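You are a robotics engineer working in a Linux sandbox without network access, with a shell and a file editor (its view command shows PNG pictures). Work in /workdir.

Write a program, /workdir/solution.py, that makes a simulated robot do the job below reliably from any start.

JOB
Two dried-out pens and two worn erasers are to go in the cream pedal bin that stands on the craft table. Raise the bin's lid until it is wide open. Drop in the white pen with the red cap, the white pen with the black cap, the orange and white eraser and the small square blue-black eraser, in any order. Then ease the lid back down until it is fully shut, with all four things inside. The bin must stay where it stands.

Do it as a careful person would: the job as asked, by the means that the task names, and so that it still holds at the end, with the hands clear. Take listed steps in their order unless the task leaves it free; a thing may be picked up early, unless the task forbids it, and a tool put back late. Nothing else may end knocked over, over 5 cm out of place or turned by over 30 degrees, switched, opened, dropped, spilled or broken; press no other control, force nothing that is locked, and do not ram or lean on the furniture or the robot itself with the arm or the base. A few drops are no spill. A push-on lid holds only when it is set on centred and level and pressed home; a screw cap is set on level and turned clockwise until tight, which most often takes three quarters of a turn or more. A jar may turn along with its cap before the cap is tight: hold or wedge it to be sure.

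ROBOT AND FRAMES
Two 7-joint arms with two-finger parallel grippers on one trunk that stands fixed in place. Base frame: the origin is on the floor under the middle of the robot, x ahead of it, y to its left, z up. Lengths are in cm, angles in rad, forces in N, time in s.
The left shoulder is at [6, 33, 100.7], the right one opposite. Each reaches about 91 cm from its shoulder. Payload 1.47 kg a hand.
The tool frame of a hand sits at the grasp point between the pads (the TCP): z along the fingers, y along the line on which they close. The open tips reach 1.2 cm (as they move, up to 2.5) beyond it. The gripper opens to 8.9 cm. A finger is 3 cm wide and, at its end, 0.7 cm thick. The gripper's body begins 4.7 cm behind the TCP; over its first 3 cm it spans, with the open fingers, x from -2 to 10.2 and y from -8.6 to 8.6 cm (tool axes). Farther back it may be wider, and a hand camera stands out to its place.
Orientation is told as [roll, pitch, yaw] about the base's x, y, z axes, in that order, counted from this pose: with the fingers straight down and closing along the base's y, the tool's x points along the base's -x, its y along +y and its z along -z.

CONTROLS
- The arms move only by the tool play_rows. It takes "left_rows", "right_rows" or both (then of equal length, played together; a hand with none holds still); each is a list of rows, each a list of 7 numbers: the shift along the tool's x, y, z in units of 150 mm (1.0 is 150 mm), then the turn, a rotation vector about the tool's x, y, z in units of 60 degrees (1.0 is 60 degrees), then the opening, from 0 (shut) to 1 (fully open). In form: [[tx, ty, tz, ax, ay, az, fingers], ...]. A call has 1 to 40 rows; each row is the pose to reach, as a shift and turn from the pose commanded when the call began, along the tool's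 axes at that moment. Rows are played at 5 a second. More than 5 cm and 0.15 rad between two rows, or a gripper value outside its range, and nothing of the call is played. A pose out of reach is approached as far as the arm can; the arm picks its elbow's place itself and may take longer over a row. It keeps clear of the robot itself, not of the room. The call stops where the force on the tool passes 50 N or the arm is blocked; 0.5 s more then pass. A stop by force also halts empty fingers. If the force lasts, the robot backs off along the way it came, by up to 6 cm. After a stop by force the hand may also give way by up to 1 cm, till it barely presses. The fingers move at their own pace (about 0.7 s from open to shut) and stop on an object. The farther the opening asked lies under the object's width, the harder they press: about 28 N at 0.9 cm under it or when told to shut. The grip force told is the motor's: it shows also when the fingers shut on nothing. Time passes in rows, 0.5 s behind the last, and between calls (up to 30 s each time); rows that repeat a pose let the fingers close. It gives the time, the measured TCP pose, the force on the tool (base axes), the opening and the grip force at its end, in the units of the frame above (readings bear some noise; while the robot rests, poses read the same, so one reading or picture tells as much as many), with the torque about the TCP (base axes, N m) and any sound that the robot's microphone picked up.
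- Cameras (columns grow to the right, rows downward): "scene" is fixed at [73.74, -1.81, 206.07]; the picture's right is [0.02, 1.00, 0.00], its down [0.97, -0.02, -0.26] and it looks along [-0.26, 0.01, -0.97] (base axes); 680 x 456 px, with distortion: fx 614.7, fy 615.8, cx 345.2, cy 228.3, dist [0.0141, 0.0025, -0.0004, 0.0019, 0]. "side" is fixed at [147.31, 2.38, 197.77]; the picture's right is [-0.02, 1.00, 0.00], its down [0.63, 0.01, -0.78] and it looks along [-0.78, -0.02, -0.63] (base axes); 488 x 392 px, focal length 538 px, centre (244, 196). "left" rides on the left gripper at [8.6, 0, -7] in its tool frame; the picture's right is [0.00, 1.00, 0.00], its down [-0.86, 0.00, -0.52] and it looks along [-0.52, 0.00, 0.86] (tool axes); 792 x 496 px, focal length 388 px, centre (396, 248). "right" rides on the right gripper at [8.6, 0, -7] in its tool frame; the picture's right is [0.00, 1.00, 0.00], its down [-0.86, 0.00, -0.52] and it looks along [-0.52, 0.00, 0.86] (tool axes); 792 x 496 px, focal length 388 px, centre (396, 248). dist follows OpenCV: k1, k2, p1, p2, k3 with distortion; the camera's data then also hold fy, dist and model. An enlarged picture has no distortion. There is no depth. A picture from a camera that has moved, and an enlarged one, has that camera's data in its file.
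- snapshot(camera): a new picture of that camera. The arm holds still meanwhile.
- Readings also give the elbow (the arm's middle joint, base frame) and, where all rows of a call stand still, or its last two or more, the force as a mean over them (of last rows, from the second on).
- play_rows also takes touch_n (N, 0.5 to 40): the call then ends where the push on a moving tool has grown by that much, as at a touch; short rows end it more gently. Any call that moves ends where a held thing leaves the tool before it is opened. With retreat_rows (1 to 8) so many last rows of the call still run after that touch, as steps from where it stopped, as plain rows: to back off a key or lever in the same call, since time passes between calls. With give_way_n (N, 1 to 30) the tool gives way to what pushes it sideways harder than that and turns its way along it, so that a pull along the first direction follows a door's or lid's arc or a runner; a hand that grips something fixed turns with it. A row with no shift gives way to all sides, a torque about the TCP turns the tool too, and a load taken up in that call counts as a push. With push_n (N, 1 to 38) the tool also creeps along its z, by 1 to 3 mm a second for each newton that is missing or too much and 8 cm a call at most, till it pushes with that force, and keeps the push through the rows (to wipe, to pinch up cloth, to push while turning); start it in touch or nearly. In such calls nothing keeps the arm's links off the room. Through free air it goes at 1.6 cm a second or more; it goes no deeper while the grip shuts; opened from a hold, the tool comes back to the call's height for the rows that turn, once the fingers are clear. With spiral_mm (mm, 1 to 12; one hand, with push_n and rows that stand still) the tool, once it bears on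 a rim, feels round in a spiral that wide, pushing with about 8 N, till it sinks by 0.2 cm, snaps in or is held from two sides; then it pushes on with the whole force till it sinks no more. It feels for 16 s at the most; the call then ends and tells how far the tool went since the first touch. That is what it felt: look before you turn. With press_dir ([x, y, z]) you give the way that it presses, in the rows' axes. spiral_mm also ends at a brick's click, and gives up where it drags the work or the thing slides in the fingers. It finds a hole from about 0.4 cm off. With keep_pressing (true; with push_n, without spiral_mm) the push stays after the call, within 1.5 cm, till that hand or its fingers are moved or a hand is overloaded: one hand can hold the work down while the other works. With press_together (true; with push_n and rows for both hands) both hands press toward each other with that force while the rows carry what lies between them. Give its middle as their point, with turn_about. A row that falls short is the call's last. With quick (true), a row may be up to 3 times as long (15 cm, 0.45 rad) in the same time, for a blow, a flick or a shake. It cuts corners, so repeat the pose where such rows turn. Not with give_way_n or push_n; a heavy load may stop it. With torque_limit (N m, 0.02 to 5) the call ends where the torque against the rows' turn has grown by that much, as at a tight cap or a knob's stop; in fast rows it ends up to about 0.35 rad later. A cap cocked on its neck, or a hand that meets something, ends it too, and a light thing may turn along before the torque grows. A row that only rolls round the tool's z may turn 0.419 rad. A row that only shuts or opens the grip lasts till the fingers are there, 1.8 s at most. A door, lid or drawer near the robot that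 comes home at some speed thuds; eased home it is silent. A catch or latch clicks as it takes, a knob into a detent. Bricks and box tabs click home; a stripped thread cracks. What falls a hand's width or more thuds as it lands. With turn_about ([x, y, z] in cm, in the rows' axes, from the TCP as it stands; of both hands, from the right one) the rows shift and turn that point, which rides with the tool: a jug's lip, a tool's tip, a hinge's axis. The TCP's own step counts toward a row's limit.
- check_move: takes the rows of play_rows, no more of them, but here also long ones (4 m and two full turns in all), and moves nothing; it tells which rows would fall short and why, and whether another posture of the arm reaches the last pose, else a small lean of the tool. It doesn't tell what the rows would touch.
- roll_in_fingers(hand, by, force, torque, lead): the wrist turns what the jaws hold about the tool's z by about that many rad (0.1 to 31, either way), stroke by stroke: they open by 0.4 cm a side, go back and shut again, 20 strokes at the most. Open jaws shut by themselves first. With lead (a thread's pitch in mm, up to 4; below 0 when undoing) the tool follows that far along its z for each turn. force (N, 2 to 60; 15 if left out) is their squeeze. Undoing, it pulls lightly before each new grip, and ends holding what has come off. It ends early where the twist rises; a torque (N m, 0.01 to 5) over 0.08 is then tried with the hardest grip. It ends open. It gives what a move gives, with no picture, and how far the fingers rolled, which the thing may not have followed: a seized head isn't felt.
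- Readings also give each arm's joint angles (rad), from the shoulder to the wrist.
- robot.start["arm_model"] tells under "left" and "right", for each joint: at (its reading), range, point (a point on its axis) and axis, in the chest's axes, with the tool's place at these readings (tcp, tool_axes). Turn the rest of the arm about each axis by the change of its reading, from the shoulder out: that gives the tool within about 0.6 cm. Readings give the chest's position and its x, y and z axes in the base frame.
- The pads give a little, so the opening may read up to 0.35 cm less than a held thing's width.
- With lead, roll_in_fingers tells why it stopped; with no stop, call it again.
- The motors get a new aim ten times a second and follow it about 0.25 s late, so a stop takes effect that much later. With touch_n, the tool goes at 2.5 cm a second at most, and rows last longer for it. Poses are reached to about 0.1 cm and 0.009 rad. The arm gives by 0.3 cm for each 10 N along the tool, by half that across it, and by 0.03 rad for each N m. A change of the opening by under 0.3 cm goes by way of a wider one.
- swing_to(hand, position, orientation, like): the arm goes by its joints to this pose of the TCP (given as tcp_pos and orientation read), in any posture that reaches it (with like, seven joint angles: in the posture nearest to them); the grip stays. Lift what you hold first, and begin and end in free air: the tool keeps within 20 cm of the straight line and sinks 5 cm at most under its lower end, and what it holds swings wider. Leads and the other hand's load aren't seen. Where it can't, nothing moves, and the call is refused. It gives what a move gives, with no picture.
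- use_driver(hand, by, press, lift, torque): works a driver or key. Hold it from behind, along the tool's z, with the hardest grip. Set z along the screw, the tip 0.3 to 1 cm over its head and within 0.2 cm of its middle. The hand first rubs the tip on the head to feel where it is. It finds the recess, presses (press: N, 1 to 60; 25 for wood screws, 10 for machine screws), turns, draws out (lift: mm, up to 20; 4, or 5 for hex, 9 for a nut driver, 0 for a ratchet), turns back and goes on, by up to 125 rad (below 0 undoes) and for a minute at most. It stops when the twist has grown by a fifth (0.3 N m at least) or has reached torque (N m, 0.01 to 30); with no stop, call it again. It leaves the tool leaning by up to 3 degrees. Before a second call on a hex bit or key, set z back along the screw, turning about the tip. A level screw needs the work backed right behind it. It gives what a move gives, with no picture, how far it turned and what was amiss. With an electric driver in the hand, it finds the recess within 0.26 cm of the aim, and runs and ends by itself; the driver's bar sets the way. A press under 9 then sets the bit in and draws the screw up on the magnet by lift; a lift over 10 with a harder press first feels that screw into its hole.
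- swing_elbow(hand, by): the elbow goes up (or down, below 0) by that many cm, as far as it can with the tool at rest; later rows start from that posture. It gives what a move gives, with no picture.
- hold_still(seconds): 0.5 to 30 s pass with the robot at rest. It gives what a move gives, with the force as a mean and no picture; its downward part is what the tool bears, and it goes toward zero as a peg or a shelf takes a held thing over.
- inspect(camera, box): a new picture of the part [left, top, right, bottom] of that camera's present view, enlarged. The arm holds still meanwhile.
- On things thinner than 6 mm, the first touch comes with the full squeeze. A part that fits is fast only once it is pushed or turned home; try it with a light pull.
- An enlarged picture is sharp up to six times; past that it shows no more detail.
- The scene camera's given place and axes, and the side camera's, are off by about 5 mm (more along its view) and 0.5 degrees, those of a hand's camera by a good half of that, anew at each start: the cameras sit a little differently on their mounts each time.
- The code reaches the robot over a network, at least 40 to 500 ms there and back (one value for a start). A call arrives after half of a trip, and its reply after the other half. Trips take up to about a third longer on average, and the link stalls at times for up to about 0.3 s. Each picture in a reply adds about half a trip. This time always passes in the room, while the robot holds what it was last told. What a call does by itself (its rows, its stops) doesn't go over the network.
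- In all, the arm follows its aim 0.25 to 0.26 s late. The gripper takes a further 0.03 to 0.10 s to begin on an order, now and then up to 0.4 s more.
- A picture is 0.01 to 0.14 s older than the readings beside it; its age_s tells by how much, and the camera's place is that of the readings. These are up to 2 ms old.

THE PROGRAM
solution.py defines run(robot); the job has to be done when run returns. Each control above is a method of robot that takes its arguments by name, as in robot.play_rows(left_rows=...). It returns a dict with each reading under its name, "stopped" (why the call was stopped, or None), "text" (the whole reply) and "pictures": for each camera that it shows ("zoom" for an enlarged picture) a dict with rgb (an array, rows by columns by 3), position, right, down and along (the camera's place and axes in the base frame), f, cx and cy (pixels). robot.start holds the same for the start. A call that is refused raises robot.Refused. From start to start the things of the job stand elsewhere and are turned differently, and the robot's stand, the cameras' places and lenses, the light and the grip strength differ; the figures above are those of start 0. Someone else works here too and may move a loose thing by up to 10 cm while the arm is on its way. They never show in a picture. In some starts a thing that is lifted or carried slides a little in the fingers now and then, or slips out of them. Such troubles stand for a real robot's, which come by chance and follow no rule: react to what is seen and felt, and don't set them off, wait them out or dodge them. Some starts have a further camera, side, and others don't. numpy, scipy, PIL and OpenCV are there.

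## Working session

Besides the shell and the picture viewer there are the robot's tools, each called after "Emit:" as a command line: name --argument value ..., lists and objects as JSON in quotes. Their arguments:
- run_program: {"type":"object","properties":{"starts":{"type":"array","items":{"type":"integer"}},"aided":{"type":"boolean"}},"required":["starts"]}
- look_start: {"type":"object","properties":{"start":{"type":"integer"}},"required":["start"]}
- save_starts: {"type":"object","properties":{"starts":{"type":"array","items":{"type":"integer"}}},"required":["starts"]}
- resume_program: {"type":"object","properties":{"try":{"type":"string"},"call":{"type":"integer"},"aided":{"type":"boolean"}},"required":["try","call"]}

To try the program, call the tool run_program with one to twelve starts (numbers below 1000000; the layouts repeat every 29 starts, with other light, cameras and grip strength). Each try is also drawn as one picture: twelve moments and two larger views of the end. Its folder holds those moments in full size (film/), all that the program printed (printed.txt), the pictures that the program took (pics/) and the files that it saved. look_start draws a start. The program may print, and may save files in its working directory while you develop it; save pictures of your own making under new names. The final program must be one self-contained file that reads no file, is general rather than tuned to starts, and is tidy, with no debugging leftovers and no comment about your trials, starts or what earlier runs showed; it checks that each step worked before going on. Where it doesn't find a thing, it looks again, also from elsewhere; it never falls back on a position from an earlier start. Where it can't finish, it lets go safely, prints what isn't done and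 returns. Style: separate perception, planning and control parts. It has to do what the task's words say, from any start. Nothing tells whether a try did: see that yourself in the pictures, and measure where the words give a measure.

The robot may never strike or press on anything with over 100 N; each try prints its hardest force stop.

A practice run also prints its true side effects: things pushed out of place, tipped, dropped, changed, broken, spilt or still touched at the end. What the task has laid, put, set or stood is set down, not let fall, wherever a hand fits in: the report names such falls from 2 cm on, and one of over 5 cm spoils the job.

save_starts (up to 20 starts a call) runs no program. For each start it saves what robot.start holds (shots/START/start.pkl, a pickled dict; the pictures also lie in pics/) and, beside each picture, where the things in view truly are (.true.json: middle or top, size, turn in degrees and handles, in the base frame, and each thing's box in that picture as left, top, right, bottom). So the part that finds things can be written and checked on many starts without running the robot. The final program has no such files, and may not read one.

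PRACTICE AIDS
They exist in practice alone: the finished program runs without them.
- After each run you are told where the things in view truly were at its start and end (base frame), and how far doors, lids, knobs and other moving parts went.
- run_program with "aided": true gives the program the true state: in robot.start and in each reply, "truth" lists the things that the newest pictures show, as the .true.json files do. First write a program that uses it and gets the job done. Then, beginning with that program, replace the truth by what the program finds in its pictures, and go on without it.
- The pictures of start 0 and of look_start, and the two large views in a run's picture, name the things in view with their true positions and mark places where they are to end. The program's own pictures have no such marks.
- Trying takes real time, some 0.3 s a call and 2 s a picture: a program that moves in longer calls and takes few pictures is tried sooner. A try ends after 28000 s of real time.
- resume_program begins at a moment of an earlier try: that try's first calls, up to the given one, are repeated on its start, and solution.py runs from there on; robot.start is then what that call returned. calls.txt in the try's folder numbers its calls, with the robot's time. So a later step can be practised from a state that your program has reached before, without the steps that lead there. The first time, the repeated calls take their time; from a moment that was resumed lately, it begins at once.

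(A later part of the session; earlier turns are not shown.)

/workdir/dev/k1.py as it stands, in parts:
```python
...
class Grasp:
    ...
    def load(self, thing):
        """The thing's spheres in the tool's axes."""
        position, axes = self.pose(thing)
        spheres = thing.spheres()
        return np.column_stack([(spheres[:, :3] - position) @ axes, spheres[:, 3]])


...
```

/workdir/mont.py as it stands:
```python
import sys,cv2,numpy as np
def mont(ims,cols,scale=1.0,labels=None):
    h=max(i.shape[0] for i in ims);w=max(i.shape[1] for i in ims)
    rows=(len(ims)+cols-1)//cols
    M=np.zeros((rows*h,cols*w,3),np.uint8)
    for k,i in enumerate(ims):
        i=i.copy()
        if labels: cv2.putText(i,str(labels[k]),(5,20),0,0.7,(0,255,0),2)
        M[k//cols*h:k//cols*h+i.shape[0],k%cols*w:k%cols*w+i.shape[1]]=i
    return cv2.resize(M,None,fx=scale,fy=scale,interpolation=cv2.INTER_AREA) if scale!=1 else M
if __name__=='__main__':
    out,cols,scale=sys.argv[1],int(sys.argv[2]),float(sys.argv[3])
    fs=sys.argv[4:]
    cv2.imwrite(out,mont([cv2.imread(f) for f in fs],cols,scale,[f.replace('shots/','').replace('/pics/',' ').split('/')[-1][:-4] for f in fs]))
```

```bash
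cd /workdir && cat src/c_kin.py src/d_plan.py
```

```text
# ======================================================================================
# Planning: arm kinematics, clearances, free paths, and plans for the lid and the things
# ======================================================================================

class Arm:
    """Kinematics of one arm and a hull of spheres round it, for many postures at once."""

    def __init__(self, start, hand):
        model = start["arm_model"][hand]
        chest, chest_axes = np.array(start["chest position"]), np.array(start["chest axes"]).T
        self.hand = hand
        self.rest = np.array(model["at"])
        self.low, self.high = np.array(model["range"]).T
        self.points = np.array(model["point"]) @ chest_axes.T + chest
        self.axes = unit(model["axis"]) @ chest_axes.T
        self.tcp = chest_axes @ np.array(model["tcp"]) + chest
        self.tool = Rotation.from_matrix(chest_axes @ np.array(model["tool_axes"]).T).as_matrix()
        self.cross = np.array([np.cross(np.eye(3), axis) for axis in self.axes])
        self.link, self.centres, self.radii = self._link_spheres()

    def _link_spheres(self):
        """For each sphere: the joint that carries it, its centre at rest and its radius."""
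        shoulder, _, upper, elbow, wrist, _, flange = self.points
        mirror = 1 if self.hand == "right" else -1
        shoulder_side, elbow_side, wrist_side = mirror * self.axes[1], -mirror * self.axes[3], mirror * self.axes[5]
        fore = self.axes[4] * np.sign(self.axes[4] @ (wrist - elbow))
        along, z = unit(upper - shoulder), self.tool[:, 2]
        spheres = [(0, shoulder - h * UP, 6.6) for h in (7, 14, 21)]
        spheres += [(0, shoulder, 7.0),
                    (1, shoulder + 7 * shoulder_side, 6.2),
                    (1, shoulder + 7 * shoulder_side + 7 * along, 6.2),
                    (1, shoulder + 5 * shoulder_side + 13 * along, 6.2),
                    (1, shoulder + 15 * along, 5.8),
                    (2, shoulder + 22 * along, 5.8),
                    (2, elbow, 6.3),
                    (3, elbow + 6.5 * elbow_side, 5.8),
                    (3, wrist - 29.5 * fore + 6.5 * elbow_side + (elbow - wrist + 34.25 * fore) / 2, 5.8),
                    (3, wrist - 25 * fore + 5 * elbow_side, 5.8),
                    (3, wrist - 23 * fore, 5.2),
                    (3, wrist - 17 * fore, 5.0),
                    (4, wrist - 12 * fore - 1.5 * wrist_side, 5.4),
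                    (4, wrist - 6 * fore - 5.5 * wrist_side, 5.0),
                    (4, wrist - 5.5 * wrist_side, 5.0),
                    (5, wrist, 5.4),
                    (5, flange - 11.5 * z, 5.0),
                    (5, flange - 7 * z, 4.7),
                    (5, flange - 3 * z, 4.6)]
        link, centres, radii = zip(*spheres)
        return np.array(link), np.array(centres), np.array(radii)

    def _chain(self, q):
        """Rotation and shift of every link from its place at rest: (7, N, 3, 3), (7, N, 3)."""
        change = np.atleast_2d(q) - self.rest
        rotation, shift = np.eye(3), np.zeros(3)
        rotations, shifts = [], []
        for point, cross, angle in zip(self.points, self.cross, change.T[:, :, None, None]):
            on_axis = rotation @ point + shift
            rotation = rotation @ (np.eye(3) + np.sin(angle) * cross + (1 - np.cos(angle)) * (cross @ cross))
            shift = on_axis - rotation @ point
            rotations.append(rotation)
            shifts.append(shift)
        return np.array(rotations), np.array(shifts)

    def pose(self, q):
        """TCP positions (N, 3) and tool axes (N, 3, 3)."""
        rotations, shifts = self._chain(q)
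        return rotations[6] @ self.tcp + shifts[6], rotations[6] @ self.tool

    def jacobian(self, q):
        """The pose, and its Jacobian (N, 6, 7) in m and rad."""
        rotations, shifts = self._chain(q)
        tcp = rotations[6] @ self.tcp + shifts[6]
        points = (rotations @ self.points[:, None, :, None])[..., 0] + shifts
        axes = (rotations @ self.axes[:, None, :, None])[..., 0]
        columns = np.concatenate([np.cross(axes, tcp - points) / 100, axes], -1)
        return tcp, rotations[6] @ self.tool, columns.transpose(1, 2, 0)

    def solve(self, q, position, axes, steps=40, margin=None):
        """Least joint motion from the postures q to the poses; with `margin`, within the ranges."""
        q = np.array(np.atleast_2d(q), float)
        for step in range(steps + 1):
            tcp, tool, jacobian = self.jacobian(q)
            error = np.hstack([(position - tcp) / 100, turn_vector(axes @ tool.transpose(0, 2, 1))])
            reached = np.abs(error).max(1) < 5e-4
            if step == steps or reached.all():
                return q, reached
            across = jacobian.transpose(0, 2, 1)
            change = (across @ np.linalg.solve(jacobian @ across + 1e-4 * np.eye(6), error[..., None]))[..., 0]
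            q += change / np.maximum(1, np.abs(change).max(1, keepdims=True) / 0.4)
            if margin is not None:
                q = np.clip(q, self.low + margin, self.high - margin)

    def range_left(self, q):
        return np.minimum(q - self.low, self.high - q).min(-1)

    def agility(self, q):
        """Zero where the arm is stretched or otherwise cannot move the tool every way."""
        jacobian = self.jacobian(q)[2]
        return np.sqrt(np.abs(np.linalg.eigvalsh(jacobian @ jacobian.transpose(0, 2, 1))[:, 0]))

    def elbow(self, q):
        """The elbow's height, and how far that is under the top of its circle round the arm's line."""
        rotations, shifts = self._chain(q)
        elbow, wrist = (rotations[i] @ self.points[i] + shifts[i] - self.points[0] for i in (3, 4))
        line = unit(wrist)
        spoke = elbow - line * (elbow * line).sum(1, keepdims=True)
        top = np.linalg.norm(spoke, axis=1) * np.linalg.norm(line[:, :2], axis=1)
        return elbow[:, 2] + self.points[0, 2], top - spoke[:, 2]

    def spheres(self, q, hand):
        """Centres (N, S, 3) and radii (S) of the links' spheres, followed by those of `hand`."""
        rotations, shifts = self._chain(q)
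        link = np.r_[self.link, np.full(len(hand), 6)]
        rest = np.vstack([self.centres, self.tcp + hand[:, :3] @ self.tool.T])
        centres = np.empty((rotations.shape[1], len(link), 3))
        for joint in range(7):
            on = link == joint
            centres[:, on] = rest[on] @ rotations[joint].transpose(0, 2, 1) + shifts[joint][:, None]
        return centres, np.r_[self.radii, hand[:, 3]]


def hand_spheres(opening, load=None, fingers=True):
    """Rows of x, y, z, radius in the tool's axes: the gripper, its camera and what it holds."""
    half, tip = opening / 2, tip_reach(opening)
    rows = [(0, 0, -14.0, 4.2), (8.9, 0, -7.8, 2.4), (5.5, 0, -10.8, 1.7), (-4.2, 0, -9.2, 1.9), (-4.2, 0, -11.2, 1.9)]
    for side in (-1, 1):
        rows += [(0, side * 1.8, -10.5, 3.6), (0, side * 2.0, -7.0, 2.8), (0, side * 3.8, -17.0, 2.0),
                 (0, side * (half * 0.7 + 3.4), tip - 8.0, 2.3), (0, side * (half + 1.3), tip - 5.3, 1.8)]
    if fingers:
        for side, x, (back, radius) in product((-1, 1), (-1, 1), ((0.45, 0.55), (1.8, 0.8), (3.3, 1.0))):
            rows.append((x * (FINGER_HALF_WIDTH - 0.7 * radius), side * (half + 0.7 * radius), tip - back, radius))
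    return np.array(rows, float) if load is None else np.vstack([rows, load])


SAFE_Z = TABLE_Z + 17.0   # over all that stands on the table, except the bin
TABLE_FRONT = 22.0        # the table begins no nearer than this
SIDE_LIMIT = 72.0         # the arms stay this near to the robot's middle, clear of the walls
MAST = np.array([-8.0, 0.0])
MAST_HEAD = np.array([-7.0, 0.0, 154.0])
RANGE_MARGIN = 0.12
TRAVEL_CLEARANCE = 2.5
ELBOW_STRAY = 0.45        # the most that a joint may stray from the planned path


def corner_distance(*excess):
    """Signed distance to a body, from how far a point lies outside each pair of its faces."""
    outside = np.sqrt(sum(np.maximum(e, 0) ** 2 for e in excess))
    return outside + np.minimum(np.maximum.reduce(excess), 0)


def box_distance(points, low, high):
    return corner_distance(*(np.maximum(a - points[..., i], points[..., i] - b)
                             for i, (a, b) in enumerate(zip(low, high))))


def bin_distance(bin_, points):
    """Distance to the bin's wall, pedal, lid and tab."""
    local = (points - bin_.foot) @ bin_.axes
    radius = np.hypot(local[..., 0], local[..., 1])
    wall = corner_distance(np.abs(radius - BIN_RADIUS + 0.6) - 0.6, points[..., 2] - RIM_Z)
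    pedal = box_distance(local, (BIN_RADIUS - 1, -PEDAL_HALF_WIDTH, 0),
                         (PEDAL_END, PEDAL_HALF_WIDTH, PEDAL_Z - TABLE_Z))
    local = (points - bin_.hinge) @ bin_.lid_axes() - [BIN_RADIUS, 0, 0]
    beyond, height = np.hypot(local[..., 0], local[..., 1]) - BIN_RADIUS, local[..., 2]
    lid = np.maximum(corner_distance(beyond, np.abs(height - LID_HEIGHT / 2) - LID_HEIGHT / 2),
                     (beyond + height - 1.5) / np.sqrt(2))
    tab = box_distance(local, (BIN_RADIUS - 1, -TAB_HALF_WIDTH, -0.1), (TAB_END, TAB_HALF_WIDTH, 0.5))
    return np.minimum.reduce([wall, pedal, lid, tab])


def sphere_gaps(centres, radii, others, other_radii):
    """Gaps (N, S, T) between the spheres (N, S, 3) and the spheres (T, 3) or (N, T, 3)."""
    squares = ((centres ** 2).sum(-1)[..., None] + (others ** 2).sum(-1)[..., None, :]
               - 2 * centres @ np.swapaxes(others, -1, -2))
    return np.sqrt(np.maximum(squares, 0)) - radii[:, None] - other_radii


@dataclass(frozen=True)
class Space:
    """What one arm has to keep clear of, and the shape of its hand meanwhile."""
    arm: Arm
    bin: Bin
    other_arm: tuple              # centres and radii
    hand: np.ndarray              # as from hand_spheres
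    hand_floor: float = SAFE_Z    # the hand stays above this height

    def clearance(self, q):
        """Least gap to anything, for each posture."""
        centres, radii = self.arm.spheres(q, self.hand)
        link = np.r_[self.arm.link, np.full(len(self.hand), 6)]
        own = [sphere_gaps(centres[:, far], radii[far], centres[:, near], radii[near]).min((1, 2))
               for far, near in ((link >= 4, link <= 1), (link == 6, (link == 2) | (link == 3)))]
        centres, radii, link = centres[:, link > 0], radii[link > 0], link[link > 0]
        floor = np.select([link == 6, link == 5], [self.hand_floor, min(SAFE_Z, self.hand_floor + 14)], SAFE_Z)
        gaps = np.minimum.reduce([
            bin_distance(self.bin, centres),
            corner_distance(TABLE_FRONT - centres[..., 0], centres[..., 2] - floor) + TRAVEL_CLEARANCE,
            centres[..., 2] - np.minimum(floor, TABLE_Z + 6.0) + TRAVEL_CLEARANCE,
            SIDE_LIMIT - np.abs(centres[..., 1]) + TRAVEL_CLEARANCE,
            np.linalg.norm(centres[..., :2] - MAST, axis=-1) - 5.0,
            np.linalg.norm(centres - MAST_HEAD, axis=-1) - 12.0]) - radii
        other = sphere_gaps(centres, radii, *self.other_arm).min((1, 2)) - 1.0
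        return np.minimum.reduce([gaps.min(1), other, own[0] + 0.5, own[1] + 1.5])


def posture_cost(arm, q, now):
    """Prefers little joint motion, and postures with the elbow high and room left in every joint."""
    weights = np.array([1.0, 1.5, 1.0, 1.0, 0.7, 0.7, 0.4])
    return (np.linalg.norm((q - now) * weights, axis=-1) + 6 * np.maximum(0, 0.45 - arm.range_left(q))
            + 0.1 * np.maximum(0, arm.elbow(q)[1] - 4.0))


def postures_for(arm, now, positions, axes, rng, tries):
    """Postures that reach the poses, from varied first guesses, and the index of each one's pose."""
    index = np.repeat(np.arange(len(positions)), tries)
    spread = np.tile(np.linspace(0.0, 1.4, tries), len(positions))[:, None]
    guesses = np.where(rng.random((len(index), 1)) < 0.5, now, arm.rest)
    guesses = guesses + spread * rng.normal(size=guesses.shape)
    guesses[:, 6] = rng.uniform(-2.5, 2.5, len(index))
    margin = RANGE_MARGIN + 0.1
    guesses = np.clip(guesses, arm.low + margin, arm.high - margin)
    q, reached = arm.solve(guesses, positions[index], axes[index], steps=30, margin=margin)
    return q[reached], index[reached]


def track(arm, q, positions, axes):
    """One step of a row move as the arm would make it; also whether it goes well."""
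    after, reached = arm.solve(q, positions, axes, steps=4)
    return after, reached & (np.abs(after - q).max(1) < 0.35) & (arm.range_left(after) > RANGE_MARGIN)


def joint_line(start, goal, step=0.04):
    count = int(np.abs(goal - start).max() / step) + 2
    return np.linspace(start, goal, count)


def plan_travel(space, start, goal, rng, keep=None):
    """Closely spaced postures on a clear way from start to goal, or None. `keep` vets postures too."""
    corners = plan_corners(space, start, goal, rng, keep)
    return corners and list(np.vstack([joint_line(a, b)[1:] for a, b in zip(corners, corners[1:])]))


def plan_corners(space, start, goal, rng, keep):
    """Corners of a clear path by the joints, found by growing a random tree from either end."""
    arm, ends = space.arm, np.array([start, goal])
    gap_at_ends, agility_at_ends = space.clearance(ends), arm.agility(ends)

    def free(a, b):
        line = joint_line(a, b)
        from_ends = np.linalg.norm(line[:, None] - ends, axis=-1)
        gap = np.minimum(TRAVEL_CLEARANCE, (gap_at_ends - 0.3 + 2.0 * from_ends).min(1))
        agility = np.minimum(0.05, (0.7 * agility_at_ends + 0.02 * from_ends).min(1))
        return ((arm.agility(line) >= agility).all() and (space.clearance(line) >= gap).all()
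                and (keep is None or keep(line).all()))

    if free(start, goal):
        return [start, goal]
    trees = [([start], [None]), ([goal], [None])]
    for attempt in range(900):
        (nodes, parents), (far_nodes, far_parents) = trees[attempt % 2], trees[1 - attempt % 2]
        aim = start + rng.random() * (goal - start) + rng.normal(size=7) * (0.3 + attempt / 600)
        aim = np.clip(aim, arm.low + RANGE_MARGIN, arm.high - RANGE_MARGIN)
        near = int(np.linalg.norm(np.array(nodes) - aim, axis=1).argmin())
        step = aim - nodes[near]
        new = nodes[near] + step * min(1.0, rng.uniform(0.2, 1.0) / np.linalg.norm(step))
        if not free(nodes[near], new):
            continue
        nodes.append(new)
        parents.append(near)
        meet = int(np.linalg.norm(np.array(far_nodes) - new, axis=1).argmin())
        if free(new, far_nodes[meet]):
            path = branch(nodes, parents, len(nodes) - 1)[::-1] + branch(far_nodes, far_parents, meet)
            return shorten(path if attempt % 2 == 0 else path[::-1], free, rng)
    return None


def branch(nodes, parents, index):
    """The nodes from this one back to the tree's root."""
    path = []
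    while index is not None:
        path.append(nodes[index])
        index = parents[index]
    return path


def shorten(path, free, rng):
    """Drops needless corners and draws the others toward the straight way."""
    for _ in range(40):
        if len(path) == 2:
            break
        i = rng.integers(1, len(path) - 1)
        before, after = path[i - 1], path[i + 1]
        drawn = path[i] + rng.uniform(0.2, 0.7) * ((before + after) / 2 - path[i]) * (rng.random(7) < 0.6)
        if free(before, after):
            del path[i]
        elif free(before, drawn) and free(drawn, after):
            path[i] = drawn
    return path


def stretch_by_rows(space, q, path):
    """How many postures of the path the arm can follow by its tool poses alone.

    The arm places its elbow itself, so it strays from the path and has to be set right at times."""
    arm, path, followed = space.arm, np.array(path), []
    for position, axes in zip(*arm.pose(path)):
        q, _ = arm.solve(q, position, axes, steps=4)
        followed.append(q[0])
    followed = np.array(followed)
    sound = ((np.abs(followed - path).max(1) < ELBOW_STRAY)
             & (arm.range_left(followed) > np.minimum(RANGE_MARGIN, arm.range_left(path)) - 0.06)
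             & (space.clearance(followed) > np.minimum(1.5, space.clearance(path) - 0.8)))
    return len(path) if sound.all() else int(sound.argmin())


# ---- The lid ---------------------------------------------------------------------------
# The fingers are set loosely round the tab, as a fork: they guide the lid but cannot drag the
# bin. A fork's shape is (azimuth, slant): how far round from the tab's front the hand comes,
# with the side as its sign, and how far it points out of the lid's plane.

FORK_PLAY = 0.9           # of the tab between the fingers
FORK_BITE = 2.2           # how far the fingers reach past the tab's side edge
FORK_LID_GAP = 0.55       # between the fingers and the lid's edge
FORK_BACK_OFF = 7.0       # from the tab, where the hand comes and goes
LID_STATIONS = ([(LID_OPEN, FORK_BACK_OFF), (LID_OPEN, FORK_BACK_OFF / 2)]
                + [(angle, 0.0) for angle in np.linspace(LID_OPEN, 0, 19)]
                + [(0.0, FORK_BACK_OFF / 2), (0.0, FORK_BACK_OFF)])
NO_WAY = 100.0


def usable_shapes(shapes, side):
    """The nearest shapes from this side in which both fingers have a good hold of the tab."""
    azimuth = np.clip(shapes[:, 0] * side, np.radians(25), np.radians(118))
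    most = np.interp(azimuth, np.radians([50, 70, 85]), np.radians([0, 15, 42]))
    return np.column_stack([azimuth * side, np.clip(shapes[:, 1], -most, most)])


def fork_opening(slant):
    return (FORK_BITE * np.tan(np.abs(slant)) + TAB_THICKNESS + FORK_PLAY) / np.cos(slant)


def fork_poses(bin_, shapes, angle, back=0.0):
    """Tool poses of forks (N, 2) round the tab at this angle of the lid, or drawn `back` from it."""
    azimuth, slant = np.atleast_2d(shapes).T
    side, opening = np.sign(azimuth)[:, None], fork_opening(slant)
    level = -heading(azimuth)
    outward = side * heading(azimuth - np.pi / 2)
    z = level * np.cos(slant)[:, None] + UP * np.sin(slant)[:, None]
    lead = (opening / 2 * np.sin(np.abs(slant)))[:, None]
    tips = lead * level + np.column_stack([0 * slant, (TAB_HALF_WIDTH - FORK_BITE) * np.sin(azimuth),
                                           TAB_RISE + FORK_BITE / 2 * np.tan(slant)])
    ahead = lead + FINGER_THICKNESS * np.sin(np.abs(slant))[:, None]
    inner_edge = ((tips + ahead * level - FINGER_HALF_WIDTH * outward)[:, None]
                  - np.linspace(0, 8, 17)[:, None] * level[:, None])
    clear = np.sqrt((BIN_RADIUS + FORK_LID_GAP) ** 2 - inner_edge[..., 1] ** 2)
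    tips[:, 0] += (clear - inner_edge[..., 0]).max(1) + BIN_RADIUS + 0.2 * back
    lid = bin_.lid_axes(angle)
    positions = bin_.hinge + (tips - (tip_reach(opening)[:, None] + back) * z) @ lid.T
    return positions, lid @ np.stack([outward, np.cross(z, outward), z], -1)


@dataclass(frozen=True)
class LidPlan:
    cost: float
    hand: str
    shut_shape: np.ndarray
    open_shape: np.ndarray
    posture: np.ndarray   # beside the tab, before the fingers go round it

    def shape(self, angle):
        return self.shut_shape + np.clip(angle / LID_OPEN, 0, 1) * (self.open_shape - self.shut_shape)

    def pose(self, bin_, angle, back=0.0):
        positions, axes = fork_poses(bin_, self.shape(angle), angle, back)
        return positions[0], axes[0]

    def opening(self, angle):
        return float(fork_opening(self.shape(angle)[1]))


def rate_lid_ways(space, now, raising, at_top, shut_shapes, open_shapes):
    """Follows each way down the arc. Gives its cost and the posture that it begins in."""
    arm, hand = space.arm, hand_spheres(3.0, fingers=False)
    q, alive = at_top.copy(), np.arange(len(at_top))
    cost, worst = np.zeros(len(q)), np.full((len(q), 3), np.inf)
    for passed, (angle, back) in enumerate(LID_STATIONS):
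        shapes = shut_shapes[alive] + angle / LID_OPEN * (open_shapes[alive] - shut_shapes[alive])
        here, good = track(arm, q[alive], *fork_poses(space.bin, shapes, angle, back))
        gap = replace(space, bin=replace(space.bin, lid=angle), hand=hand).clearance(here)
        q[alive] = here
        worst[alive] = np.minimum(worst[alive], np.column_stack([gap, arm.range_left(here), arm.agility(here)]))
        good &= (worst[alive, 0] > 0.4) & (worst[alive, 2] > 0.025)
        cost[alive[~good]] = NO_WAY + 3 * (len(LID_STATIONS) - passed)
        alive = alive[good]
        if not len(alive):
            break
    first = q if raising else at_top
    cost += (0.3 * posture_cost(arm, first, now) + 5 * shut_shapes[:, 1] ** 2 + 4 * open_shapes[:, 1] ** 2
             + np.abs(open_shapes - shut_shapes).sum(1) + np.maximum(0, [1.3, 0.4, 0.07] - worst) @ [4, 10, 60])
    return cost, first


def plan_lid(space, now, raising, rng):
    """Ways for this arm to guide the lid through its whole arc, the best first.

    Random ways are rated, and the best ones are varied and rated again for a few rounds."""
    arm, plans = space.arm, []

    def random_shapes(side):
        return usable_shapes(rng.normal([1.55, 0.0], [0.45, 0.4], (len(side), 2))
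                             * np.column_stack([side, np.ones(len(side))]), side)

    shapes = random_shapes(np.repeat([-1, 1], 200))
    q, index = postures_for(arm, now, *fork_poses(space.bin, shapes, *LID_STATIONS[0]), rng, tries=5)
    if not len(q):
        return []
    draws = rng.integers(len(q), size=1200)
    q, open_shapes = q[draws], shapes[index[draws]]
    shut_shapes = random_shapes(np.sign(open_shapes[:, 0]))
    for _ in range(7):
        cost, first = rate_lid_ways(space, now, raising, q, shut_shapes, open_shapes)
        order = np.argsort(cost)[:40]
        plans += [LidPlan(cost[i], arm.hand, shut_shapes[i], open_shapes[i], first[i])
                  for i in order if cost[i] < NO_WAY]
        if cost.min() < 1.5:
            break
        parents = np.repeat(order, 8)
        spread = np.tile(np.linspace(0, 1, 8), len(order))[:, None]
        side = np.sign(open_shapes[parents, 0])
        shut_shapes = usable_shapes(shut_shapes[parents] + 0.25 * spread * rng.normal(size=(len(side), 2)), side)
        open_shapes = usable_shapes(open_shapes[parents] + 0.12 * spread * rng.normal(size=(len(side), 2)), side)
        q, _ = arm.solve(q[parents] + 0.35 * spread * rng.normal(size=(len(side), 7)),
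                         *fork_poses(space.bin, open_shapes, *LID_STATIONS[0]), steps=15, margin=RANGE_MARGIN + 0.1)
    return sorted(plans, key=lambda plan: plan.cost)
```

```bash
cd /workdir && cat src/e_plan2.py src/f_ctl.py
```

```text
# ---- Picking and dropping --------------------------------------------------------------

GRASP_SPARE = 2.4         # the fingers come down this much wider than the thing
TIP_HEIGHT = 0.15         # of the lowest finger corner over the table
LOOK_BACK = 9.0           # from the grasp, where the hand takes its last look
DROP_BACK = 9.0           # from the drop, where the hand comes and goes


@dataclass(frozen=True)
class Grasp:
    """A way to take a thing, told relative to the thing so that it can follow a new sighting."""
    width: float
    shift: np.ndarray     # of the TCP from the thing's middle, in the thing's axes
    axes: np.ndarray      # of the tool, in the thing's axes
    cost: float

    @property
    def opening(self):
        return min(FULL_OPENING, self.width + GRASP_SPARE)

    @property
    def entry_back(self):
        """How far back along the fingers the hand is over everything on the table."""
        return (SAFE_Z - TABLE_Z + 1.0) / -self.axes[2, 2]

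    def pose(self, thing, back=0.0):
        spin = turn(UP * thing.yaw)
        return thing.middle + spin @ (self.shift - back * self.axes[:, 2]), spin @ self.axes

    def load(self, thing):
        """The thing's spheres in the tool's axes."""
        position, axes = self.pose(thing)
        spheres = thing.spheres()
        return np.column_stack([(spheres[:, :3] - position) @ axes, spheres[:, 3]])


def grasps_of(kind):
    """Upright and leaning grasps across the thing, or along it where the fingers open that far."""
    sides = [(0.0, kind.width, 0.0)]
    if not kind.is_pen:
        sides.append((np.pi / 2, kind.length, 0.3 * (kind.length - kind.width)))
    shifts = (0.0, -2.5, 2.5) if kind.is_pen else (0.0,)
    rolls = (0.0, -0.18, 0.18) if kind.is_pen else (0.0, -0.1, 0.1)
    grasps = []
    for (spin, width, extra), flip, pitch, roll, along in product(
            sides, (0.0, np.pi), np.radians([0, -12, 12, -25, 25, -38, 38]), rolls, shifts):
        if roll and width > 3.0:
            continue
        axes = turn(UP * (spin + flip)) @ FINGERS_DOWN @ turn([0, pitch, 0]) @ turn([roll, 0, 0])
        reach = tip_reach(max(width - 0.3, 1.8))
        corners = np.array(list(product((-FINGER_HALF_WIDTH, FINGER_HALF_WIDTH),
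                                        (-width / 2 - FINGER_THICKNESS, width / 2 + FINGER_THICKNESS), (reach,))))
        height = TIP_HEIGHT - (corners @ axes[2]).min()
        pad = np.array(list(product(np.linspace(-1.4, 1.4, 15), (0.0,), reach - np.linspace(0, 2, 11)))) @ axes.T
        touch = pad[pad[:, 2] + height < kind.height * 0.8].mean(0)
        shift = np.array([along - touch[0], -touch[1], height - kind.height / 2])
        grasps.append(Grasp(width, shift, axes, extra + 6 * pitch ** 2 + 25 * abs(roll) + 0.5 * abs(along)))
    return grasps


def clutter_cost(grasp, thing, clutter):
    """How much the low parts of the hand would stand over other things, given as points on the table."""
    if not len(clutter):
        return 0.0
    position, axes = grasp.pose(thing)
    hand = hand_spheres(grasp.opening)
    centres = position + hand[:, :3] @ axes.T
    beside = np.linalg.norm(centres[:, None, :2] - clutter, axis=-1).min(1) - hand[:, 3]
    weight = np.interp(centres[:, 2] - hand[:, 3] - TABLE_Z, [1.5, 3.0, 6.0, 10.0], [12.0, 5.0, 2.0, 0.0])
    return float((weight * np.clip(1.0 - beside, 0, 1.5)).max())


@dataclass(frozen=True)
class PickPlan:
    cost: float
    hand: str
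    grasp: Grasp
    posture: np.ndarray   # at the entry, over the thing


def rate_approach(space, q, grasps, thing, backs):
    """Follows the grasps through these distances (steps, N) from the thing; inf where that fails."""
    arm = space.arm
    positions, axes = (np.array(part) for part in zip(*(grasp.pose(thing) for grasp in grasps)))
    openings = np.array([grasp.opening for grasp in grasps])
    worst, sound = np.full((len(q), 3), np.inf), np.ones(len(q), bool)
    for back in backs:
        q, good = track(arm, q, positions - np.reshape(back, (-1, 1)) * axes[:, :, 2], axes)
        gap = np.empty(len(q))
        for opening in set(openings):
            low = replace(space, hand=hand_spheres(opening), hand_floor=TABLE_Z - 1.0)
            gap[openings == opening] = low.clearance(q[openings == opening])
        worst = np.minimum(worst, np.column_stack([gap, arm.range_left(q), arm.agility(q)]))
        sound &= good
    cost = np.maximum(0, [2.0, 0.35, 0.06] - worst) @ [4, 10, 60]
    return np.where(sound & (worst[:, 0] > 0.5) & (worst[:, 2] > 0.025), cost, np.inf)


def plan_pick(space, now, thing, clutter, rng):
    """Ways for this arm to take the thing, the best first."""
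    arm, grasps = space.arm, grasps_of(thing.kind)
    entries = (np.array(part) for part in zip(*(grasp.pose(thing, grasp.entry_back) for grasp in grasps)))
    q, index = postures_for(arm, now, *entries, rng, tries=max(8, 900 // len(grasps)))
    if not len(q):
        return []
    own = np.array([grasp.cost + clutter_cost(grasp, thing, clutter) for grasp in grasps])
    chosen = [grasps[i] for i in index]
    backs = np.linspace(1, 0, 7)[:, None] * [grasp.entry_back for grasp in chosen]
    cost = rate_approach(space, q, chosen, thing, backs) + own[index] + 0.5 * posture_cost(arm, q, now)
    return [PickPlan(cost[i], arm.hand, chosen[i], q[i]) for i in np.argsort(cost)[:40] if np.isfinite(cost[i])]


@dataclass(frozen=True)
class DropPlan:
    cost: float
    entry: np.ndarray     # TCP over the bin
    position: np.ndarray  # TCP in the bin's mouth
    axes: np.ndarray
    posture: np.ndarray   # at the entry


def plan_drop(space, now, load, rng, count=500):
    """Ways for this arm to hold its load well inside the bin's mouth, the best first."""
    arm, bin_ = space.arm, space.bin
    toward = np.arctan2(*(bin_.foot - arm.points[0])[1::-1]) + rng.normal(0, 0.7, count)
    lean = rng.uniform(0, 1.25, count)
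    axes = (turn(heading(toward - np.pi / 2) * lean[:, None]) @ FINGERS_DOWN
            @ turn(UP * rng.uniform(-np.pi, np.pi, (count, 1))))
    height = rng.uniform(-7, 0, count) + 6 * np.maximum(0, lean - 0.6)
    middles = bin_.foot + UP * (RIM_Z - TABLE_Z + height[:, None]) + heading(bin_.yaw) * rng.uniform(0, 2.5, (count, 1))
    positions = middles - axes @ load[:, :3].mean(0)
    entries = positions + DROP_BACK * unit(UP - axes[:, :, 2])
    q, index = postures_for(arm, now, entries, axes, rng, tries=3)
    if not len(q):
        return []
    at_entry, worst, sound = q, np.full((len(q), 3), np.inf), np.ones(len(q), bool)
    for share in np.linspace(0, 1, 4):
        q, good = track(arm, q, entries[index] + share * (positions - entries)[index], axes[index])
        worst = np.minimum(worst, np.column_stack([space.clearance(q), arm.range_left(q), arm.agility(q)]))
        sound &= good
    cost = (0.6 * posture_cost(arm, at_entry, now) + 0.15 * (height[index] + 7) + lean[index] ** 2
            + np.maximum(0, [3.0, 0.3, 0.05] - worst) @ [1.5, 10, 60])
    cost[~sound | (worst[:, 0] < 1.2) | (worst[:, 2] < 0.025)] = np.inf
    return [DropPlan(cost[i], entries[index[i]], positions[index[i]], axes[index[i]], at_entry[i])
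            for i in np.argsort(cost)[:40] if np.isfinite(cost[i])]


# ---- Looking and parking ---------------------------------------------------------------

def plan_look(space, now, target, distances, rng, around=None, steepness=(0.6, 1.45)):
    """Postures, the best first, in which the hand's camera faces the target past its fingers.

    `around` is the direction from the target in which the camera should stand."""
    count, arm = 300, space.arm
    if around is None:
        around = np.arctan2(*(arm.points[0] - target)[1::-1])
    off = rng.normal(0, 0.8, count)
    steep = rng.uniform(*steepness, count)[:, None]
    sights = -heading(around + off) * np.cos(steep) - UP * np.sin(steep)
    places = target - sights * rng.uniform(*distances, (count, 1))
    sight_in_tool = turn([0, 0.12, 0]) @ HAND_CAMERA_ALONG
    in_tool = tool_axes(sight_in_tool, np.array([1.0, 0, 0]))
    axes = np.array([tool_axes(sight, rng.normal(size=3)) @ in_tool.T for sight in sights])
    q, index = postures_for(arm, now, places - axes @ HAND_CAMERA_PLACE, axes, rng, tries=2)
    if not len(q):
        return []
    centres, radii = arm.spheres(q, space.hand)
    on_line = places[index, None] + np.linspace(0.15, 0.9, 6)[:, None] * (target - places[index])[:, None]
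    links = len(arm.link)
    unseen = sphere_gaps(on_line, np.full(6, 3.0), centres[:, :links], radii[:links]).min((1, 2)) < 0
    unseen |= bin_distance(space.bin, on_line).min(1) < 0.3
    cost = 0.5 * posture_cost(arm, q, now) + 2 * off[index] ** 2
    cost[unseen | (space.clearance(q) < 4.0)] = np.inf
    return [q[i] for i in np.argsort(cost)[:20] if np.isfinite(cost[i])]


def parking_posture(space):
    """The rest posture, turned outward at the shoulder till it is well clear of the open lid."""
    arm = space.arm
    outward = np.sign(arm.axes[0, 2] * arm.points[0, 1]) * np.eye(7)[0]
    postures = arm.rest + np.outer([0.35, 0.6, 0.85], outward)
    gaps = replace(space, bin=replace(space.bin, lid=LID_OPEN)).clearance(postures)
    return postures[int(np.minimum(gaps, 5.0).argmax())]


# ======================================================================================
# Control: moving the arms, and the steps of the job
# ======================================================================================

ROW_SHIFT, ROW_TURN = 15.0, np.radians(60.0)
MOST_ROWS = 40


class Driver:
    """Moves the arms to poses in the base frame and keeps the latest readings."""

    def __init__(self, robot):
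        self.robot = robot
        self.readings = dict(robot.start)
        self.arms = {hand: Arm(robot.start, hand) for hand in HANDS}
        self.aim = {hand: self.pose(hand) for hand in HANDS}
        self.asked_opening = dict.fromkeys(HANDS, FULL_OPENING)

    def pose(self, hand):
        axes = Rotation.from_euler("xyz", self.readings[hand + "_orientation"]).as_matrix() @ FINGERS_DOWN
        return np.array(self.readings[hand + "_tcp_pos"]), axes

    def joints(self, hand):
        return np.array(self.readings[hand + "_joint angles"])

    def opening(self, hand):
        return self.readings[hand + "_gripper_width"]

    def look(self, camera):
        return View(camera, self.robot.snapshot(camera=camera)["pictures"][camera])

    def _arrived(self, hand, reply, position, axes):
        """Takes in a move's reply, and tells whether the tool is where it was sent."""
        self.readings.update(reply)
        now = self.pose(hand)
        arrived = (not reply["stopped"] and np.linalg.norm(now[0] - position) < 0.5
                   and np.linalg.norm(turn_vector(now[1].T @ axes)) < 0.035)
        self.aim[hand] = (position, axes) if arrived else now
        return arrived

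    def play(self, hand, poses, openings=None, touch=None):
        """Plays one row for each pose. False where the move was stopped or fell short."""
        openings = np.broadcast_to(self.asked_opening[hand] if openings is None else openings, len(poses))
        options = {} if touch is None else {"touch_n": touch}
        for first in range(0, len(poses), MOST_ROWS):
            part = list(zip(poses, openings))[first:first + MOST_ROWS]
            origin, frame = self.aim[hand]
            rows = [[*((position - origin) @ frame / ROW_SHIFT), *(turn_vector(frame.T @ axes) / ROW_TURN),
                     np.clip(opening / FULL_OPENING, 0, 1)] for (position, axes), opening in part]
            reply = self.robot.play_rows(**{hand + "_rows": np.array(rows).tolist()}, **options)
            self.asked_opening[hand] = part[-1][1]
            if not self._arrived(hand, reply, *part[-1][0]):
                return False
        return True

    def line(self, hand, position, axes, step=2.5, touch=None):
        """A straight move that starts and ends gently."""
        origin, frame = self.aim[hand]
        spin = turn_vector(frame.T @ axes)
        count = int(1.6 * max(np.linalg.norm(position - origin) / step, np.linalg.norm(spin) / 0.12)) + 1
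        shares = (1 - np.cos(np.linspace(0, np.pi, count + 1)[1:])) / 2
        return self.play(hand, [(origin + s * (position - origin), frame @ turn(s * spin)) for s in shares], touch=touch)

    def grip(self, hand, opening, rows=3):
        return self.play(hand, [self.aim[hand]] * rows, opening)

    def glide(self, hand, postures):
        """Leads the tool through the poses of these closely spaced postures, starting and ending gently."""
        arm, postures = self.arms[hand], np.vstack([self.joints(hand), postures])
        positions, axes = arm.pose(postures)
        rows = np.maximum(np.linalg.norm(np.diff(positions, axis=0), axis=1) / 4.0,
                          np.linalg.norm(turn_vector(axes[1:] @ axes[:-1].transpose(0, 2, 1)), axis=1) / 0.125)
        marks = np.r_[0, np.cumsum(rows + 0.05)]
        count = int(marks[-1]) + 3
        speeds = np.minimum(1.0, 0.35 * np.minimum(np.arange(count) + 1, count - np.arange(count)))
        stops = marks[-1] * np.cumsum(speeds) / speeds.sum()
        stations = np.column_stack([np.interp(stops, marks, joint) for joint in postures.T])
        return self.play(hand, list(zip(*arm.pose(stations))))

    def set_elbow(self, hand, posture):
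        """Takes the arm toward this posture while the tool stays in place."""
        arm, aim = self.arms[hand], self.aim[hand]
        if np.abs(self.joints(hand) - posture).max() < 0.07:
            return
        heights, droops = arm.elbow([self.joints(hand), posture])
        try:
            if droops.max() > 2.0 and abs(heights[1] - heights[0]) > 0.8:
                reply = self.robot.swing_elbow(hand=hand, by=float(heights[1] - heights[0]))
            else:
                reply = self.robot.swing_to(hand=hand, position=self.readings[hand + "_tcp_pos"],
                                            orientation=self.readings[hand + "_orientation"], like=posture.tolist())
                aim = self.pose(hand)
        except self.robot.Refused:
            return
        self._arrived(hand, reply, *aim)
```

```bash
cd /workdir && cat dev/job_aided.py dev/dump.py dev/cam.py
```

```text
import pickle, time
class View:
    def __init__(s,name,p): s.name=name; s.p=p
NAMES={'pen with the red cap':'red fine liner','pen with the black cap':'black fine liner','orange and white eraser':'eraser','blue-black eraser':'navy eraser block'}
class Job:
    def __init__(self, robot):
        self.robot=robot; self.driver=Driver(robot); self.rng=np.random.default_rng(0); self.T={}; self.load=dict.fromkeys(HANDS); self.data=[]; self.stat=[]
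        self.note(robot.start)
        for c,p in robot.start['pictures'].items(): self.data.append(('start',c,p,dict(self.T)))
        l=self.T['pedal bin lid']; h=np.array(l['handles'][0]); p=np.array(l['pivot']); c=self.T['pedal bin']['centre']
        self.bin=Bin(c[0],c[1],np.arctan2(*(h-p)[1::-1]))
    def note(self,r): self.T.update({t['name']:t for t in r['truth']})
    def snap(self,c,tag):
        r=self.robot.snapshot(camera=c); self.note(r); self.data.append((tag,c,r['pictures'][c],dict(self.T),{k:v for k,v in self.driver.readings.items() if k.startswith(HANDS)}))
    def tiles(self):
        H,W=self.robot.start['pictures']['scene']['rgb'].shape[:2]
        for l,t in product((0,W*.45),(0,H*.45)):
            r=self.robot.inspect(camera='scene',box=[int(l),int(t),int(l+W*.55),int(t+H*.55)]); self.note(r); self.data.append(('tile','zoom',r['pictures']['zoom'],dict(self.T),{k:v for k,v in self.driver.readings.items() if k.startswith(HANDS)}))
    def space(self,hand,opening=None,parked=False):
        d=self.driver; o=HANDS[hand=='left']
        C,r=d.arms[o].spheres(parking_posture(self.space(o)) if parked else d.joints(o),hand_spheres(d.opening(o)))
        return Space(d.arms[hand],self.bin,(C[0],r),hand_spheres(opening or d.opening(hand),self.load[hand]))
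    def travel(self,hand,goal,keep=None):
        d=self.driver
        for _ in range(3):
            sp=self.space(hand); path=plan_travel(sp,d.joints(hand),goal,self.rng,keep)
            if path is None: print('NO path'); return False
            while path:
                n=stretch_by_rows(sp,d.joints(hand),path)
                if not n: print('STUCK',hand,d.joints(hand),path[0].round(2)); break
                if not d.glide(hand,path[:n]): print('GLIDE',hand,d.joints(hand),path[n-1].round(2),d.readings['stopped'],d.pose(hand)[0]-d.arms[hand].pose(path[n-1])[0]); break
                q0=d.joints(hand); d.set_elbow(hand,path[n-1]); e=np.abs(d.joints(hand)-path[n-1]).max()
                self.stat.append((n,np.abs(q0-path[n-1]).max(),e))
                if e>.2 or np.abs(q0-path[n-1]).max()>.6: print('ELBOW',hand,q0.round(2),path[n-1].round(2),d.joints(hand).round(2),d.arms[hand].elbow([q0,path[n-1]])[1].round(1))
                path=path[n:]
            if np.abs(d.joints(hand)-goal).max()<.25 and not path: return True
        return False
    def park(self,hand):
        q=parking_posture(self.space(hand))
        if np.abs(q-self.driver.joints(hand)).max()>.1: assert self.travel(hand,q)
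    def lid(self,raising):
        d=self.driver
        plans=sorted((p for h in HANDS for p in plan_lid(self.space(h),d.joints(h),raising,self.rng)),key=lambda p:p.cost)
        p=plans[0]; h=p.hand; print('lid',h,'%.1f'%p.cost,np.degrees(p.shut_shape).round(),np.degrees(p.open_shape).round(),d.arms[h].elbow(p.posture)[1].round(1))
        if raising:
            tab=self.bin.hinge+26*heading(self.bin.yaw)
            for k in range(2):
                for q in plan_look(self.space(h),d.joints(h),tab-heading(self.bin.yaw)*5+UP*5,(24,32),self.rng,around=self.bin.yaw+(-.8,.8)[k],steepness=(1.0,1.5))[:3]:
                    if self.travel(h,q): self.snap(h,'tab'); break
        a0,a1=(0,LID_OPEN) if raising else (LID_OPEN,0)
        d.grip(h,p.opening(a0)+1.5)
        p=next(x for x in plans[:6] if x.hand==h and self.travel(h,x.posture))
        d.line(h,*p.pose(self.bin,a0,FORK_BACK_OFF)); self.snap(h,'fork')
        if not d.line(h,*p.pose(self.bin,a0),touch=4): print('IN',d.readings['stopped'])
        d.grip(h,p.opening(a0))
        A=a0+(a1-a0)*(1-np.cos(np.linspace(0,np.pi,41)[1:]))/2
        for part in np.array_split(A,8):
            ok=d.play(h,[p.pose(self.bin,a) for a in part],[p.opening(a) for a in part],touch=12)
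            if not ok: print(d.readings['text'][-500:])
            if not ok or np.abs(d.readings[h+'_contact_force']).max()>4: print('LIDARC',ok,'%.1f'%np.degrees(part[-1]),[t['now'] for t in d.readings['truth'] if t['name']=='pedal bin lid'],d.readings[h+'_contact_force'],'%.2f %.2f'%(d.opening(h),p.opening(part[-1])),'%.2f'%np.linalg.norm(d.pose(h)[0]-p.pose(self.bin,part[-1])[0]),d.joints(h).round(1))
        d.grip(h,p.opening(a1)+1.5)
        if not d.line(h,*p.pose(self.bin,a1,FORK_BACK_OFF),touch=4): print('OUT',d.readings['stopped'])
        self.bin=replace(self.bin,lid=a1); self.park(h); self.snap('scene','after'); 
        if raising: self.tiles()
        print('lid',self.T['pedal bin lid']['now'],self.T['pedal bin']['centre'],self.T['pedal bin']['yaw'])
    def thing(self,k):
        t=self.T[NAMES[k.name]]
        if k.is_pen:
            cap=self.T.get(NAMES[k.name]+' cap'); c=np.array(t['centre'])
            yaw=np.pi/2 if cap is None else np.arctan2(*(np.array(cap['centre'])-c)[1::-1])
            return Thing(k,*(c+.35*heading(yaw))[:2],yaw)
        return Thing(k,*t['centre'][:2],np.radians(t['yaw']))
    def put(self,k):
        d=self.driver; t=self.thing(k); ways=[]
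        for h in HANDS:
            P=plan_pick(self.space(h,parked=True),d.joints(h),t,[],self.rng)
            if P:
                D=plan_drop(replace(self.space(h,parked=True),hand=hand_spheres(P[0].grasp.opening,P[0].grasp.load(t))),P[0].posture,P[0].grasp.load(t),self.rng)
                if D: ways.append((P[0].cost+D[0].cost,P[0],D[0].cost))
        _,p,dc=min(ways,key=lambda w:w[0]); h=p.hand; g=p.grasp
        print(k.name[-9:],h,'%.1f %.1f %.1f'%(p.cost,g.cost,dc),end='; ')
        self.park(HANDS[h=='left']); d.grip(h,g.opening); assert self.travel(h,p.posture)
        self.snap(h,'entry'); d.line(h,*g.pose(t,LOOK_BACK)); self.snap(h,'look'); t2=self.thing(k)
        if np.linalg.norm(t2.middle-t.middle)>1.2:
            print('MOVED',t.middle,t2.middle); d.line(h,*g.pose(t,g.entry_back)); return False
        t=t2; d.line(h,*g.pose(t,2)); ok=d.line(h,*g.pose(t),touch=6); d.grip(h,max(0,g.width-1.1),4)
        if not ok: print(' GRIP',ok,d.opening(h),d.readings[h+'_grasp_force'],d.readings[h+'_contact_force'],d.pose(h)[0]-g.pose(t)[0])
        self.load[h]=g.load(t)
        ok=d.line(h,*g.pose(t,g.entry_back)); w=d.opening(h)
        held=lambda: d.opening(h)>max(0,g.width-1.1)+.4
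        if not held(): self.load[h]=None; print('LOST',d.readings['text'][-300:]); d.grip(h,g.opening); d.line(h,*g.pose(t,g.entry_back)); self.snap(h,'lost'); self.snap('scene','lost'); return False
        D=plan_drop(replace(self.space(h,g.opening)),d.joints(h),self.load[h],self.rng)[0]
        ok=self.travel(h,D.posture) and d.line(h,D.position,D.axes)
        if not ok or abs(w-d.opening(h))>.15: print(' AT',ok,w,d.opening(h),d.readings['stopped'])
        self.snap(h,'held')
        if not held(): self.load[h]=None; print('LOST',d.readings['text'][-300:]); self.snap('scene','lost'); self.park(h); self.snap('scene','lost'); return False
        d.grip(h,g.opening,5); self.load[h]=None; 
        if 'thud' not in d.readings['text']: print(' SILENT')
        d.line(h,D.entry,D.axes); self.last=h
        return True
def run(robot):
    j=Job(robot)
    try:
        for h in HANDS: j.park(h)
        j.snap('scene','parked')
        if 'side' in robot.start['pictures']: j.snap('side','parked')
        j.lid(True)
        for k in KINDS:
            for _ in range(4):
                if j.put(k): break
        for h in HANDS: j.park(h)
        j.lid(False)
    finally:
        for e in j.data:
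            e[2]['rgb']=cv2.imencode('.png',e[2]['rgb'])[1]
        pickle.dump(j.data,open('data.pkl','wb')); print('cpu %.0f'%time.process_time(),len(j.stat),sum(x[1]>.1 for x in j.stat))
import sys,pickle,cv2,numpy as np
sys.path.insert(0,'.')
from mont import mont
def entries(run):
    D=pickle.load(open(f'runs/{run}/data.pkl','rb'))
    for e in D:
        if e[2]['rgb'].ndim<3: e[2]['rgb']=cv2.imdecode(e[2]['rgb'],1)
    return D
if __name__=='__main__':
    out,cols,scale,tags=sys.argv[1],int(sys.argv[2]),float(sys.argv[3]),sys.argv[4].split(',')
    ims=[];lab=[]
    for r in sys.argv[5:]:
        for e in entries(r):
            if e[0] in tags: ims.append(e[2]['rgb'][:,:,::-1]); lab.append(r[4:]+' '+e[0]+' '+e[1])
    cv2.imwrite(out,mont(ims,cols,scale,lab))
import json,cv2,numpy as np
def load(f):
    c=json.load(open(f.replace('.png','.json')))
    for k in('position','right','down','along'): c[k]=np.array(c[k])
    c['rgb']=cv2.imread(f)[:,:,::-1].copy(); return c
def proj(c,P):
    P=np.atleast_2d(P)-c['position']; x=P@c['right']/(P@c['along']); y=P@c['down']/(P@c['along'])
    if 'dist' in c:
        k1,k2,p1,p2,k3=c['dist']; r=x*x+y*y; s=1+k1*r+k2*r*r+k3*r**3
        x,y=x*s+2*p1*x*y+p2*(r+2*x*x),y*s+p1*(r+2*y*y)+2*p2*x*y
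    return np.stack([c['f']*x+c['cx'],c.get('fy',c['f'])*y+c['cy']],1)
def ray(c,u,v):
    d=c['along']+c['right']*(u-c['cx'])/c['f']+c['down']*(v-c['cy'])/c['f']; return d
def onz(c,u,v,z):
    d=ray(c,u,v); return c['position']+d*(z-c['position'][2])/d[2]
```

```bash
cd /workdir && ls runs shots pics | head -100; cat mont.py tab.py; ls shots/0 shots/0/pics 2>/dev/null; python3 -c "
import pickle
s=pickle.load(open('shots/3/start.pkl','rb'))
print(s.keys())
for c,p in s['pictures'].items(): print(c,{k:(v if k!='rgb' else v.shape) for k,v in p.items()})
"
```

```text
pics:

runs:
003_start4
004_start26
005_start4
006_start27
007_start26
008_start27
009_start16
009_start17
009_start26
009_start3
010_start17
011_start17
012_start17
013_start17
014_start16
014_start17
014_start26
014_start3
015_start26
016_start26
017_start16
017_start17
017_start3
018_start0
018_start10
018_start17
018_start19
018_start22
018_start5
018_start6
018_start9

shots:
0
1
10
11
12
13
14
15
16
17
18
19
2
20
21
22
23
24
25
26
27
28
29
3
30
31
32
33
34
35
36
37
38
39
4
5
6
7
8
9
import sys,cv2,numpy as np
def mont(ims,cols,scale=1.0,labels=None):
    h=max(i.shape[0] for i in ims);w=max(i.shape[1] for i in ims)
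    rows=(len(ims)+cols-1)//cols
    M=np.zeros((rows*h,cols*w,3),np.uint8)
    for k,i in enumerate(ims):
        i=i.copy()
        if labels: cv2.putText(i,str(labels[k]),(5,20),0,0.7,(0,255,0),2)
        M[k//cols*h:k//cols*h+i.shape[0],k%cols*w:k%cols*w+i.shape[1]]=i
    return cv2.resize(M,None,fx=scale,fy=scale,interpolation=cv2.INTER_AREA) if scale!=1 else M
if __name__=='__main__':
    out,cols,scale=sys.argv[1],int(sys.argv[2]),float(sys.argv[3])
    fs=sys.argv[4:]
    cv2.imwrite(out,mont([cv2.imread(f) for f in fs],cols,scale,[f.replace('shots/','').replace('/pics/',' ').split('/')[-1][:-4] for f in fs]))
import json,glob,pickle,sys,numpy as np
def truth(s):
    T={}
    for f in glob.glob(f'shots/{s}/pics/*.true.json'):
        for t in json.load(open(f))['things']: T[t['name']]=t
    return T
if __name__=='__main__':
  for s in range(int(sys.argv[1]),int(sys.argv[2])):
    T=truth(s); st=pickle.load(open(f'shots/{s}/start.pkl','rb'))
    l=T['pedal bin lid'];b=T['pedal bin']
    print(s,list(st['pictures']),st['left_tcp_pos'],st['chest position'],'bin',b['centre'],b['size'],b['yaw'],'h',l['handles'],'piv',l['pivot'],l['shut_open'])
    print('     ',[(n[:5],t['centre'],t.get('yaw')) for n,t in sorted(T.items()) if 'bin' not in n])
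shots/0:
pics
start.pkl

shots/0/pics:
000_left.json
000_left.png
000_left.true.json
000_right.json
000_right.png
000_right.true.json
000_scene.json
000_scene.png
000_scene.true.json
000_side.json
000_side.png
000_side.true.json
dict_keys(['stopped', 'text', 't', 'left_tcp_pos', 'left_orientation', 'left_contact_force', 'left_torque', 'left_gripper_width', 'left_grasp_force', 'left_joint angles', 'left_elbow', 'right_tcp_pos', 'right_orientation', 'right_contact_force', 'right_torque', 'right_gripper_width', 'right_grasp_force', 'right_joint angles', 'right_elbow', 'chest position', 'chest axes', 'pictures', 'arm_model'])
scene {'position': array([ 53.95,  -1.98, 212.75]), 'right': array([0.3024, 0.9532, 0.    ]), 'down': array([ 0.9416, -0.2987, -0.1554]), 'along': array([-0.1481,  0.047 , -0.9879]), 'f': 572.7, 'cx': 345.2, 'cy': 228.3, 'fy': 573.7, 'dist': array([ 0.0141,  0.0025, -0.0004,  0.0019,  0.    ]), 'model': 'radial', 'age_s': 0.079, 'rgb': (456, 680, 3)}
right {'position': array([ 24.08, -32.84, 130.03]), 'right': array([1.e-03, 1.e+00, 1.e-04]), 'down': array([ 0.8572, -0.001 ,  0.515 ]), 'along': array([ 5.150e-01, -4.000e-04, -8.572e-01]), 'f': 387.6, 'cx': 396.0, 'cy': 248.0, 'age_s': 0.035, 'rgb': (496, 792, 3)}
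left {'position': array([ 24.01,  33.05, 129.92]), 'right': array([-4.e-04,  1.e+00, -7.e-04]), 'down': array([8.568e-01, 7.000e-04, 5.155e-01]), 'along': array([ 5.155e-01, -3.000e-04, -8.568e-01]), 'f': 387.6, 'cx': 396.0, 'cy': 248.0, 'age_s': 0.042, 'rgb': (496, 792, 3)}
side {'position': array([120.58,   1.31, 221.51]), 'right': array([0.028 , 0.9996, 0.    ]), 'down': array([ 0.7714, -0.0216, -0.636 ]), 'along': array([-0.6357,  0.0178, -0.7717]), 'f': 538.5, 'cx': 244.0, 'cy': 196.0, 'age_s': 0.055, 'rgb': (392, 488, 3)}
```

```bash
cd /workdir && python3 mont.py view/m_a.png 3 0.95 $(for s in 0 1 2 3 4 5 6 7 8; do echo shots/$s/pics/000_scene.png; done) && python3 mont.py view/m_b.png 4 0.72 $(for s in $(seq 9 24); do echo shots/$s/pics/000_scene.png; done)
```

```text
(no output)
```

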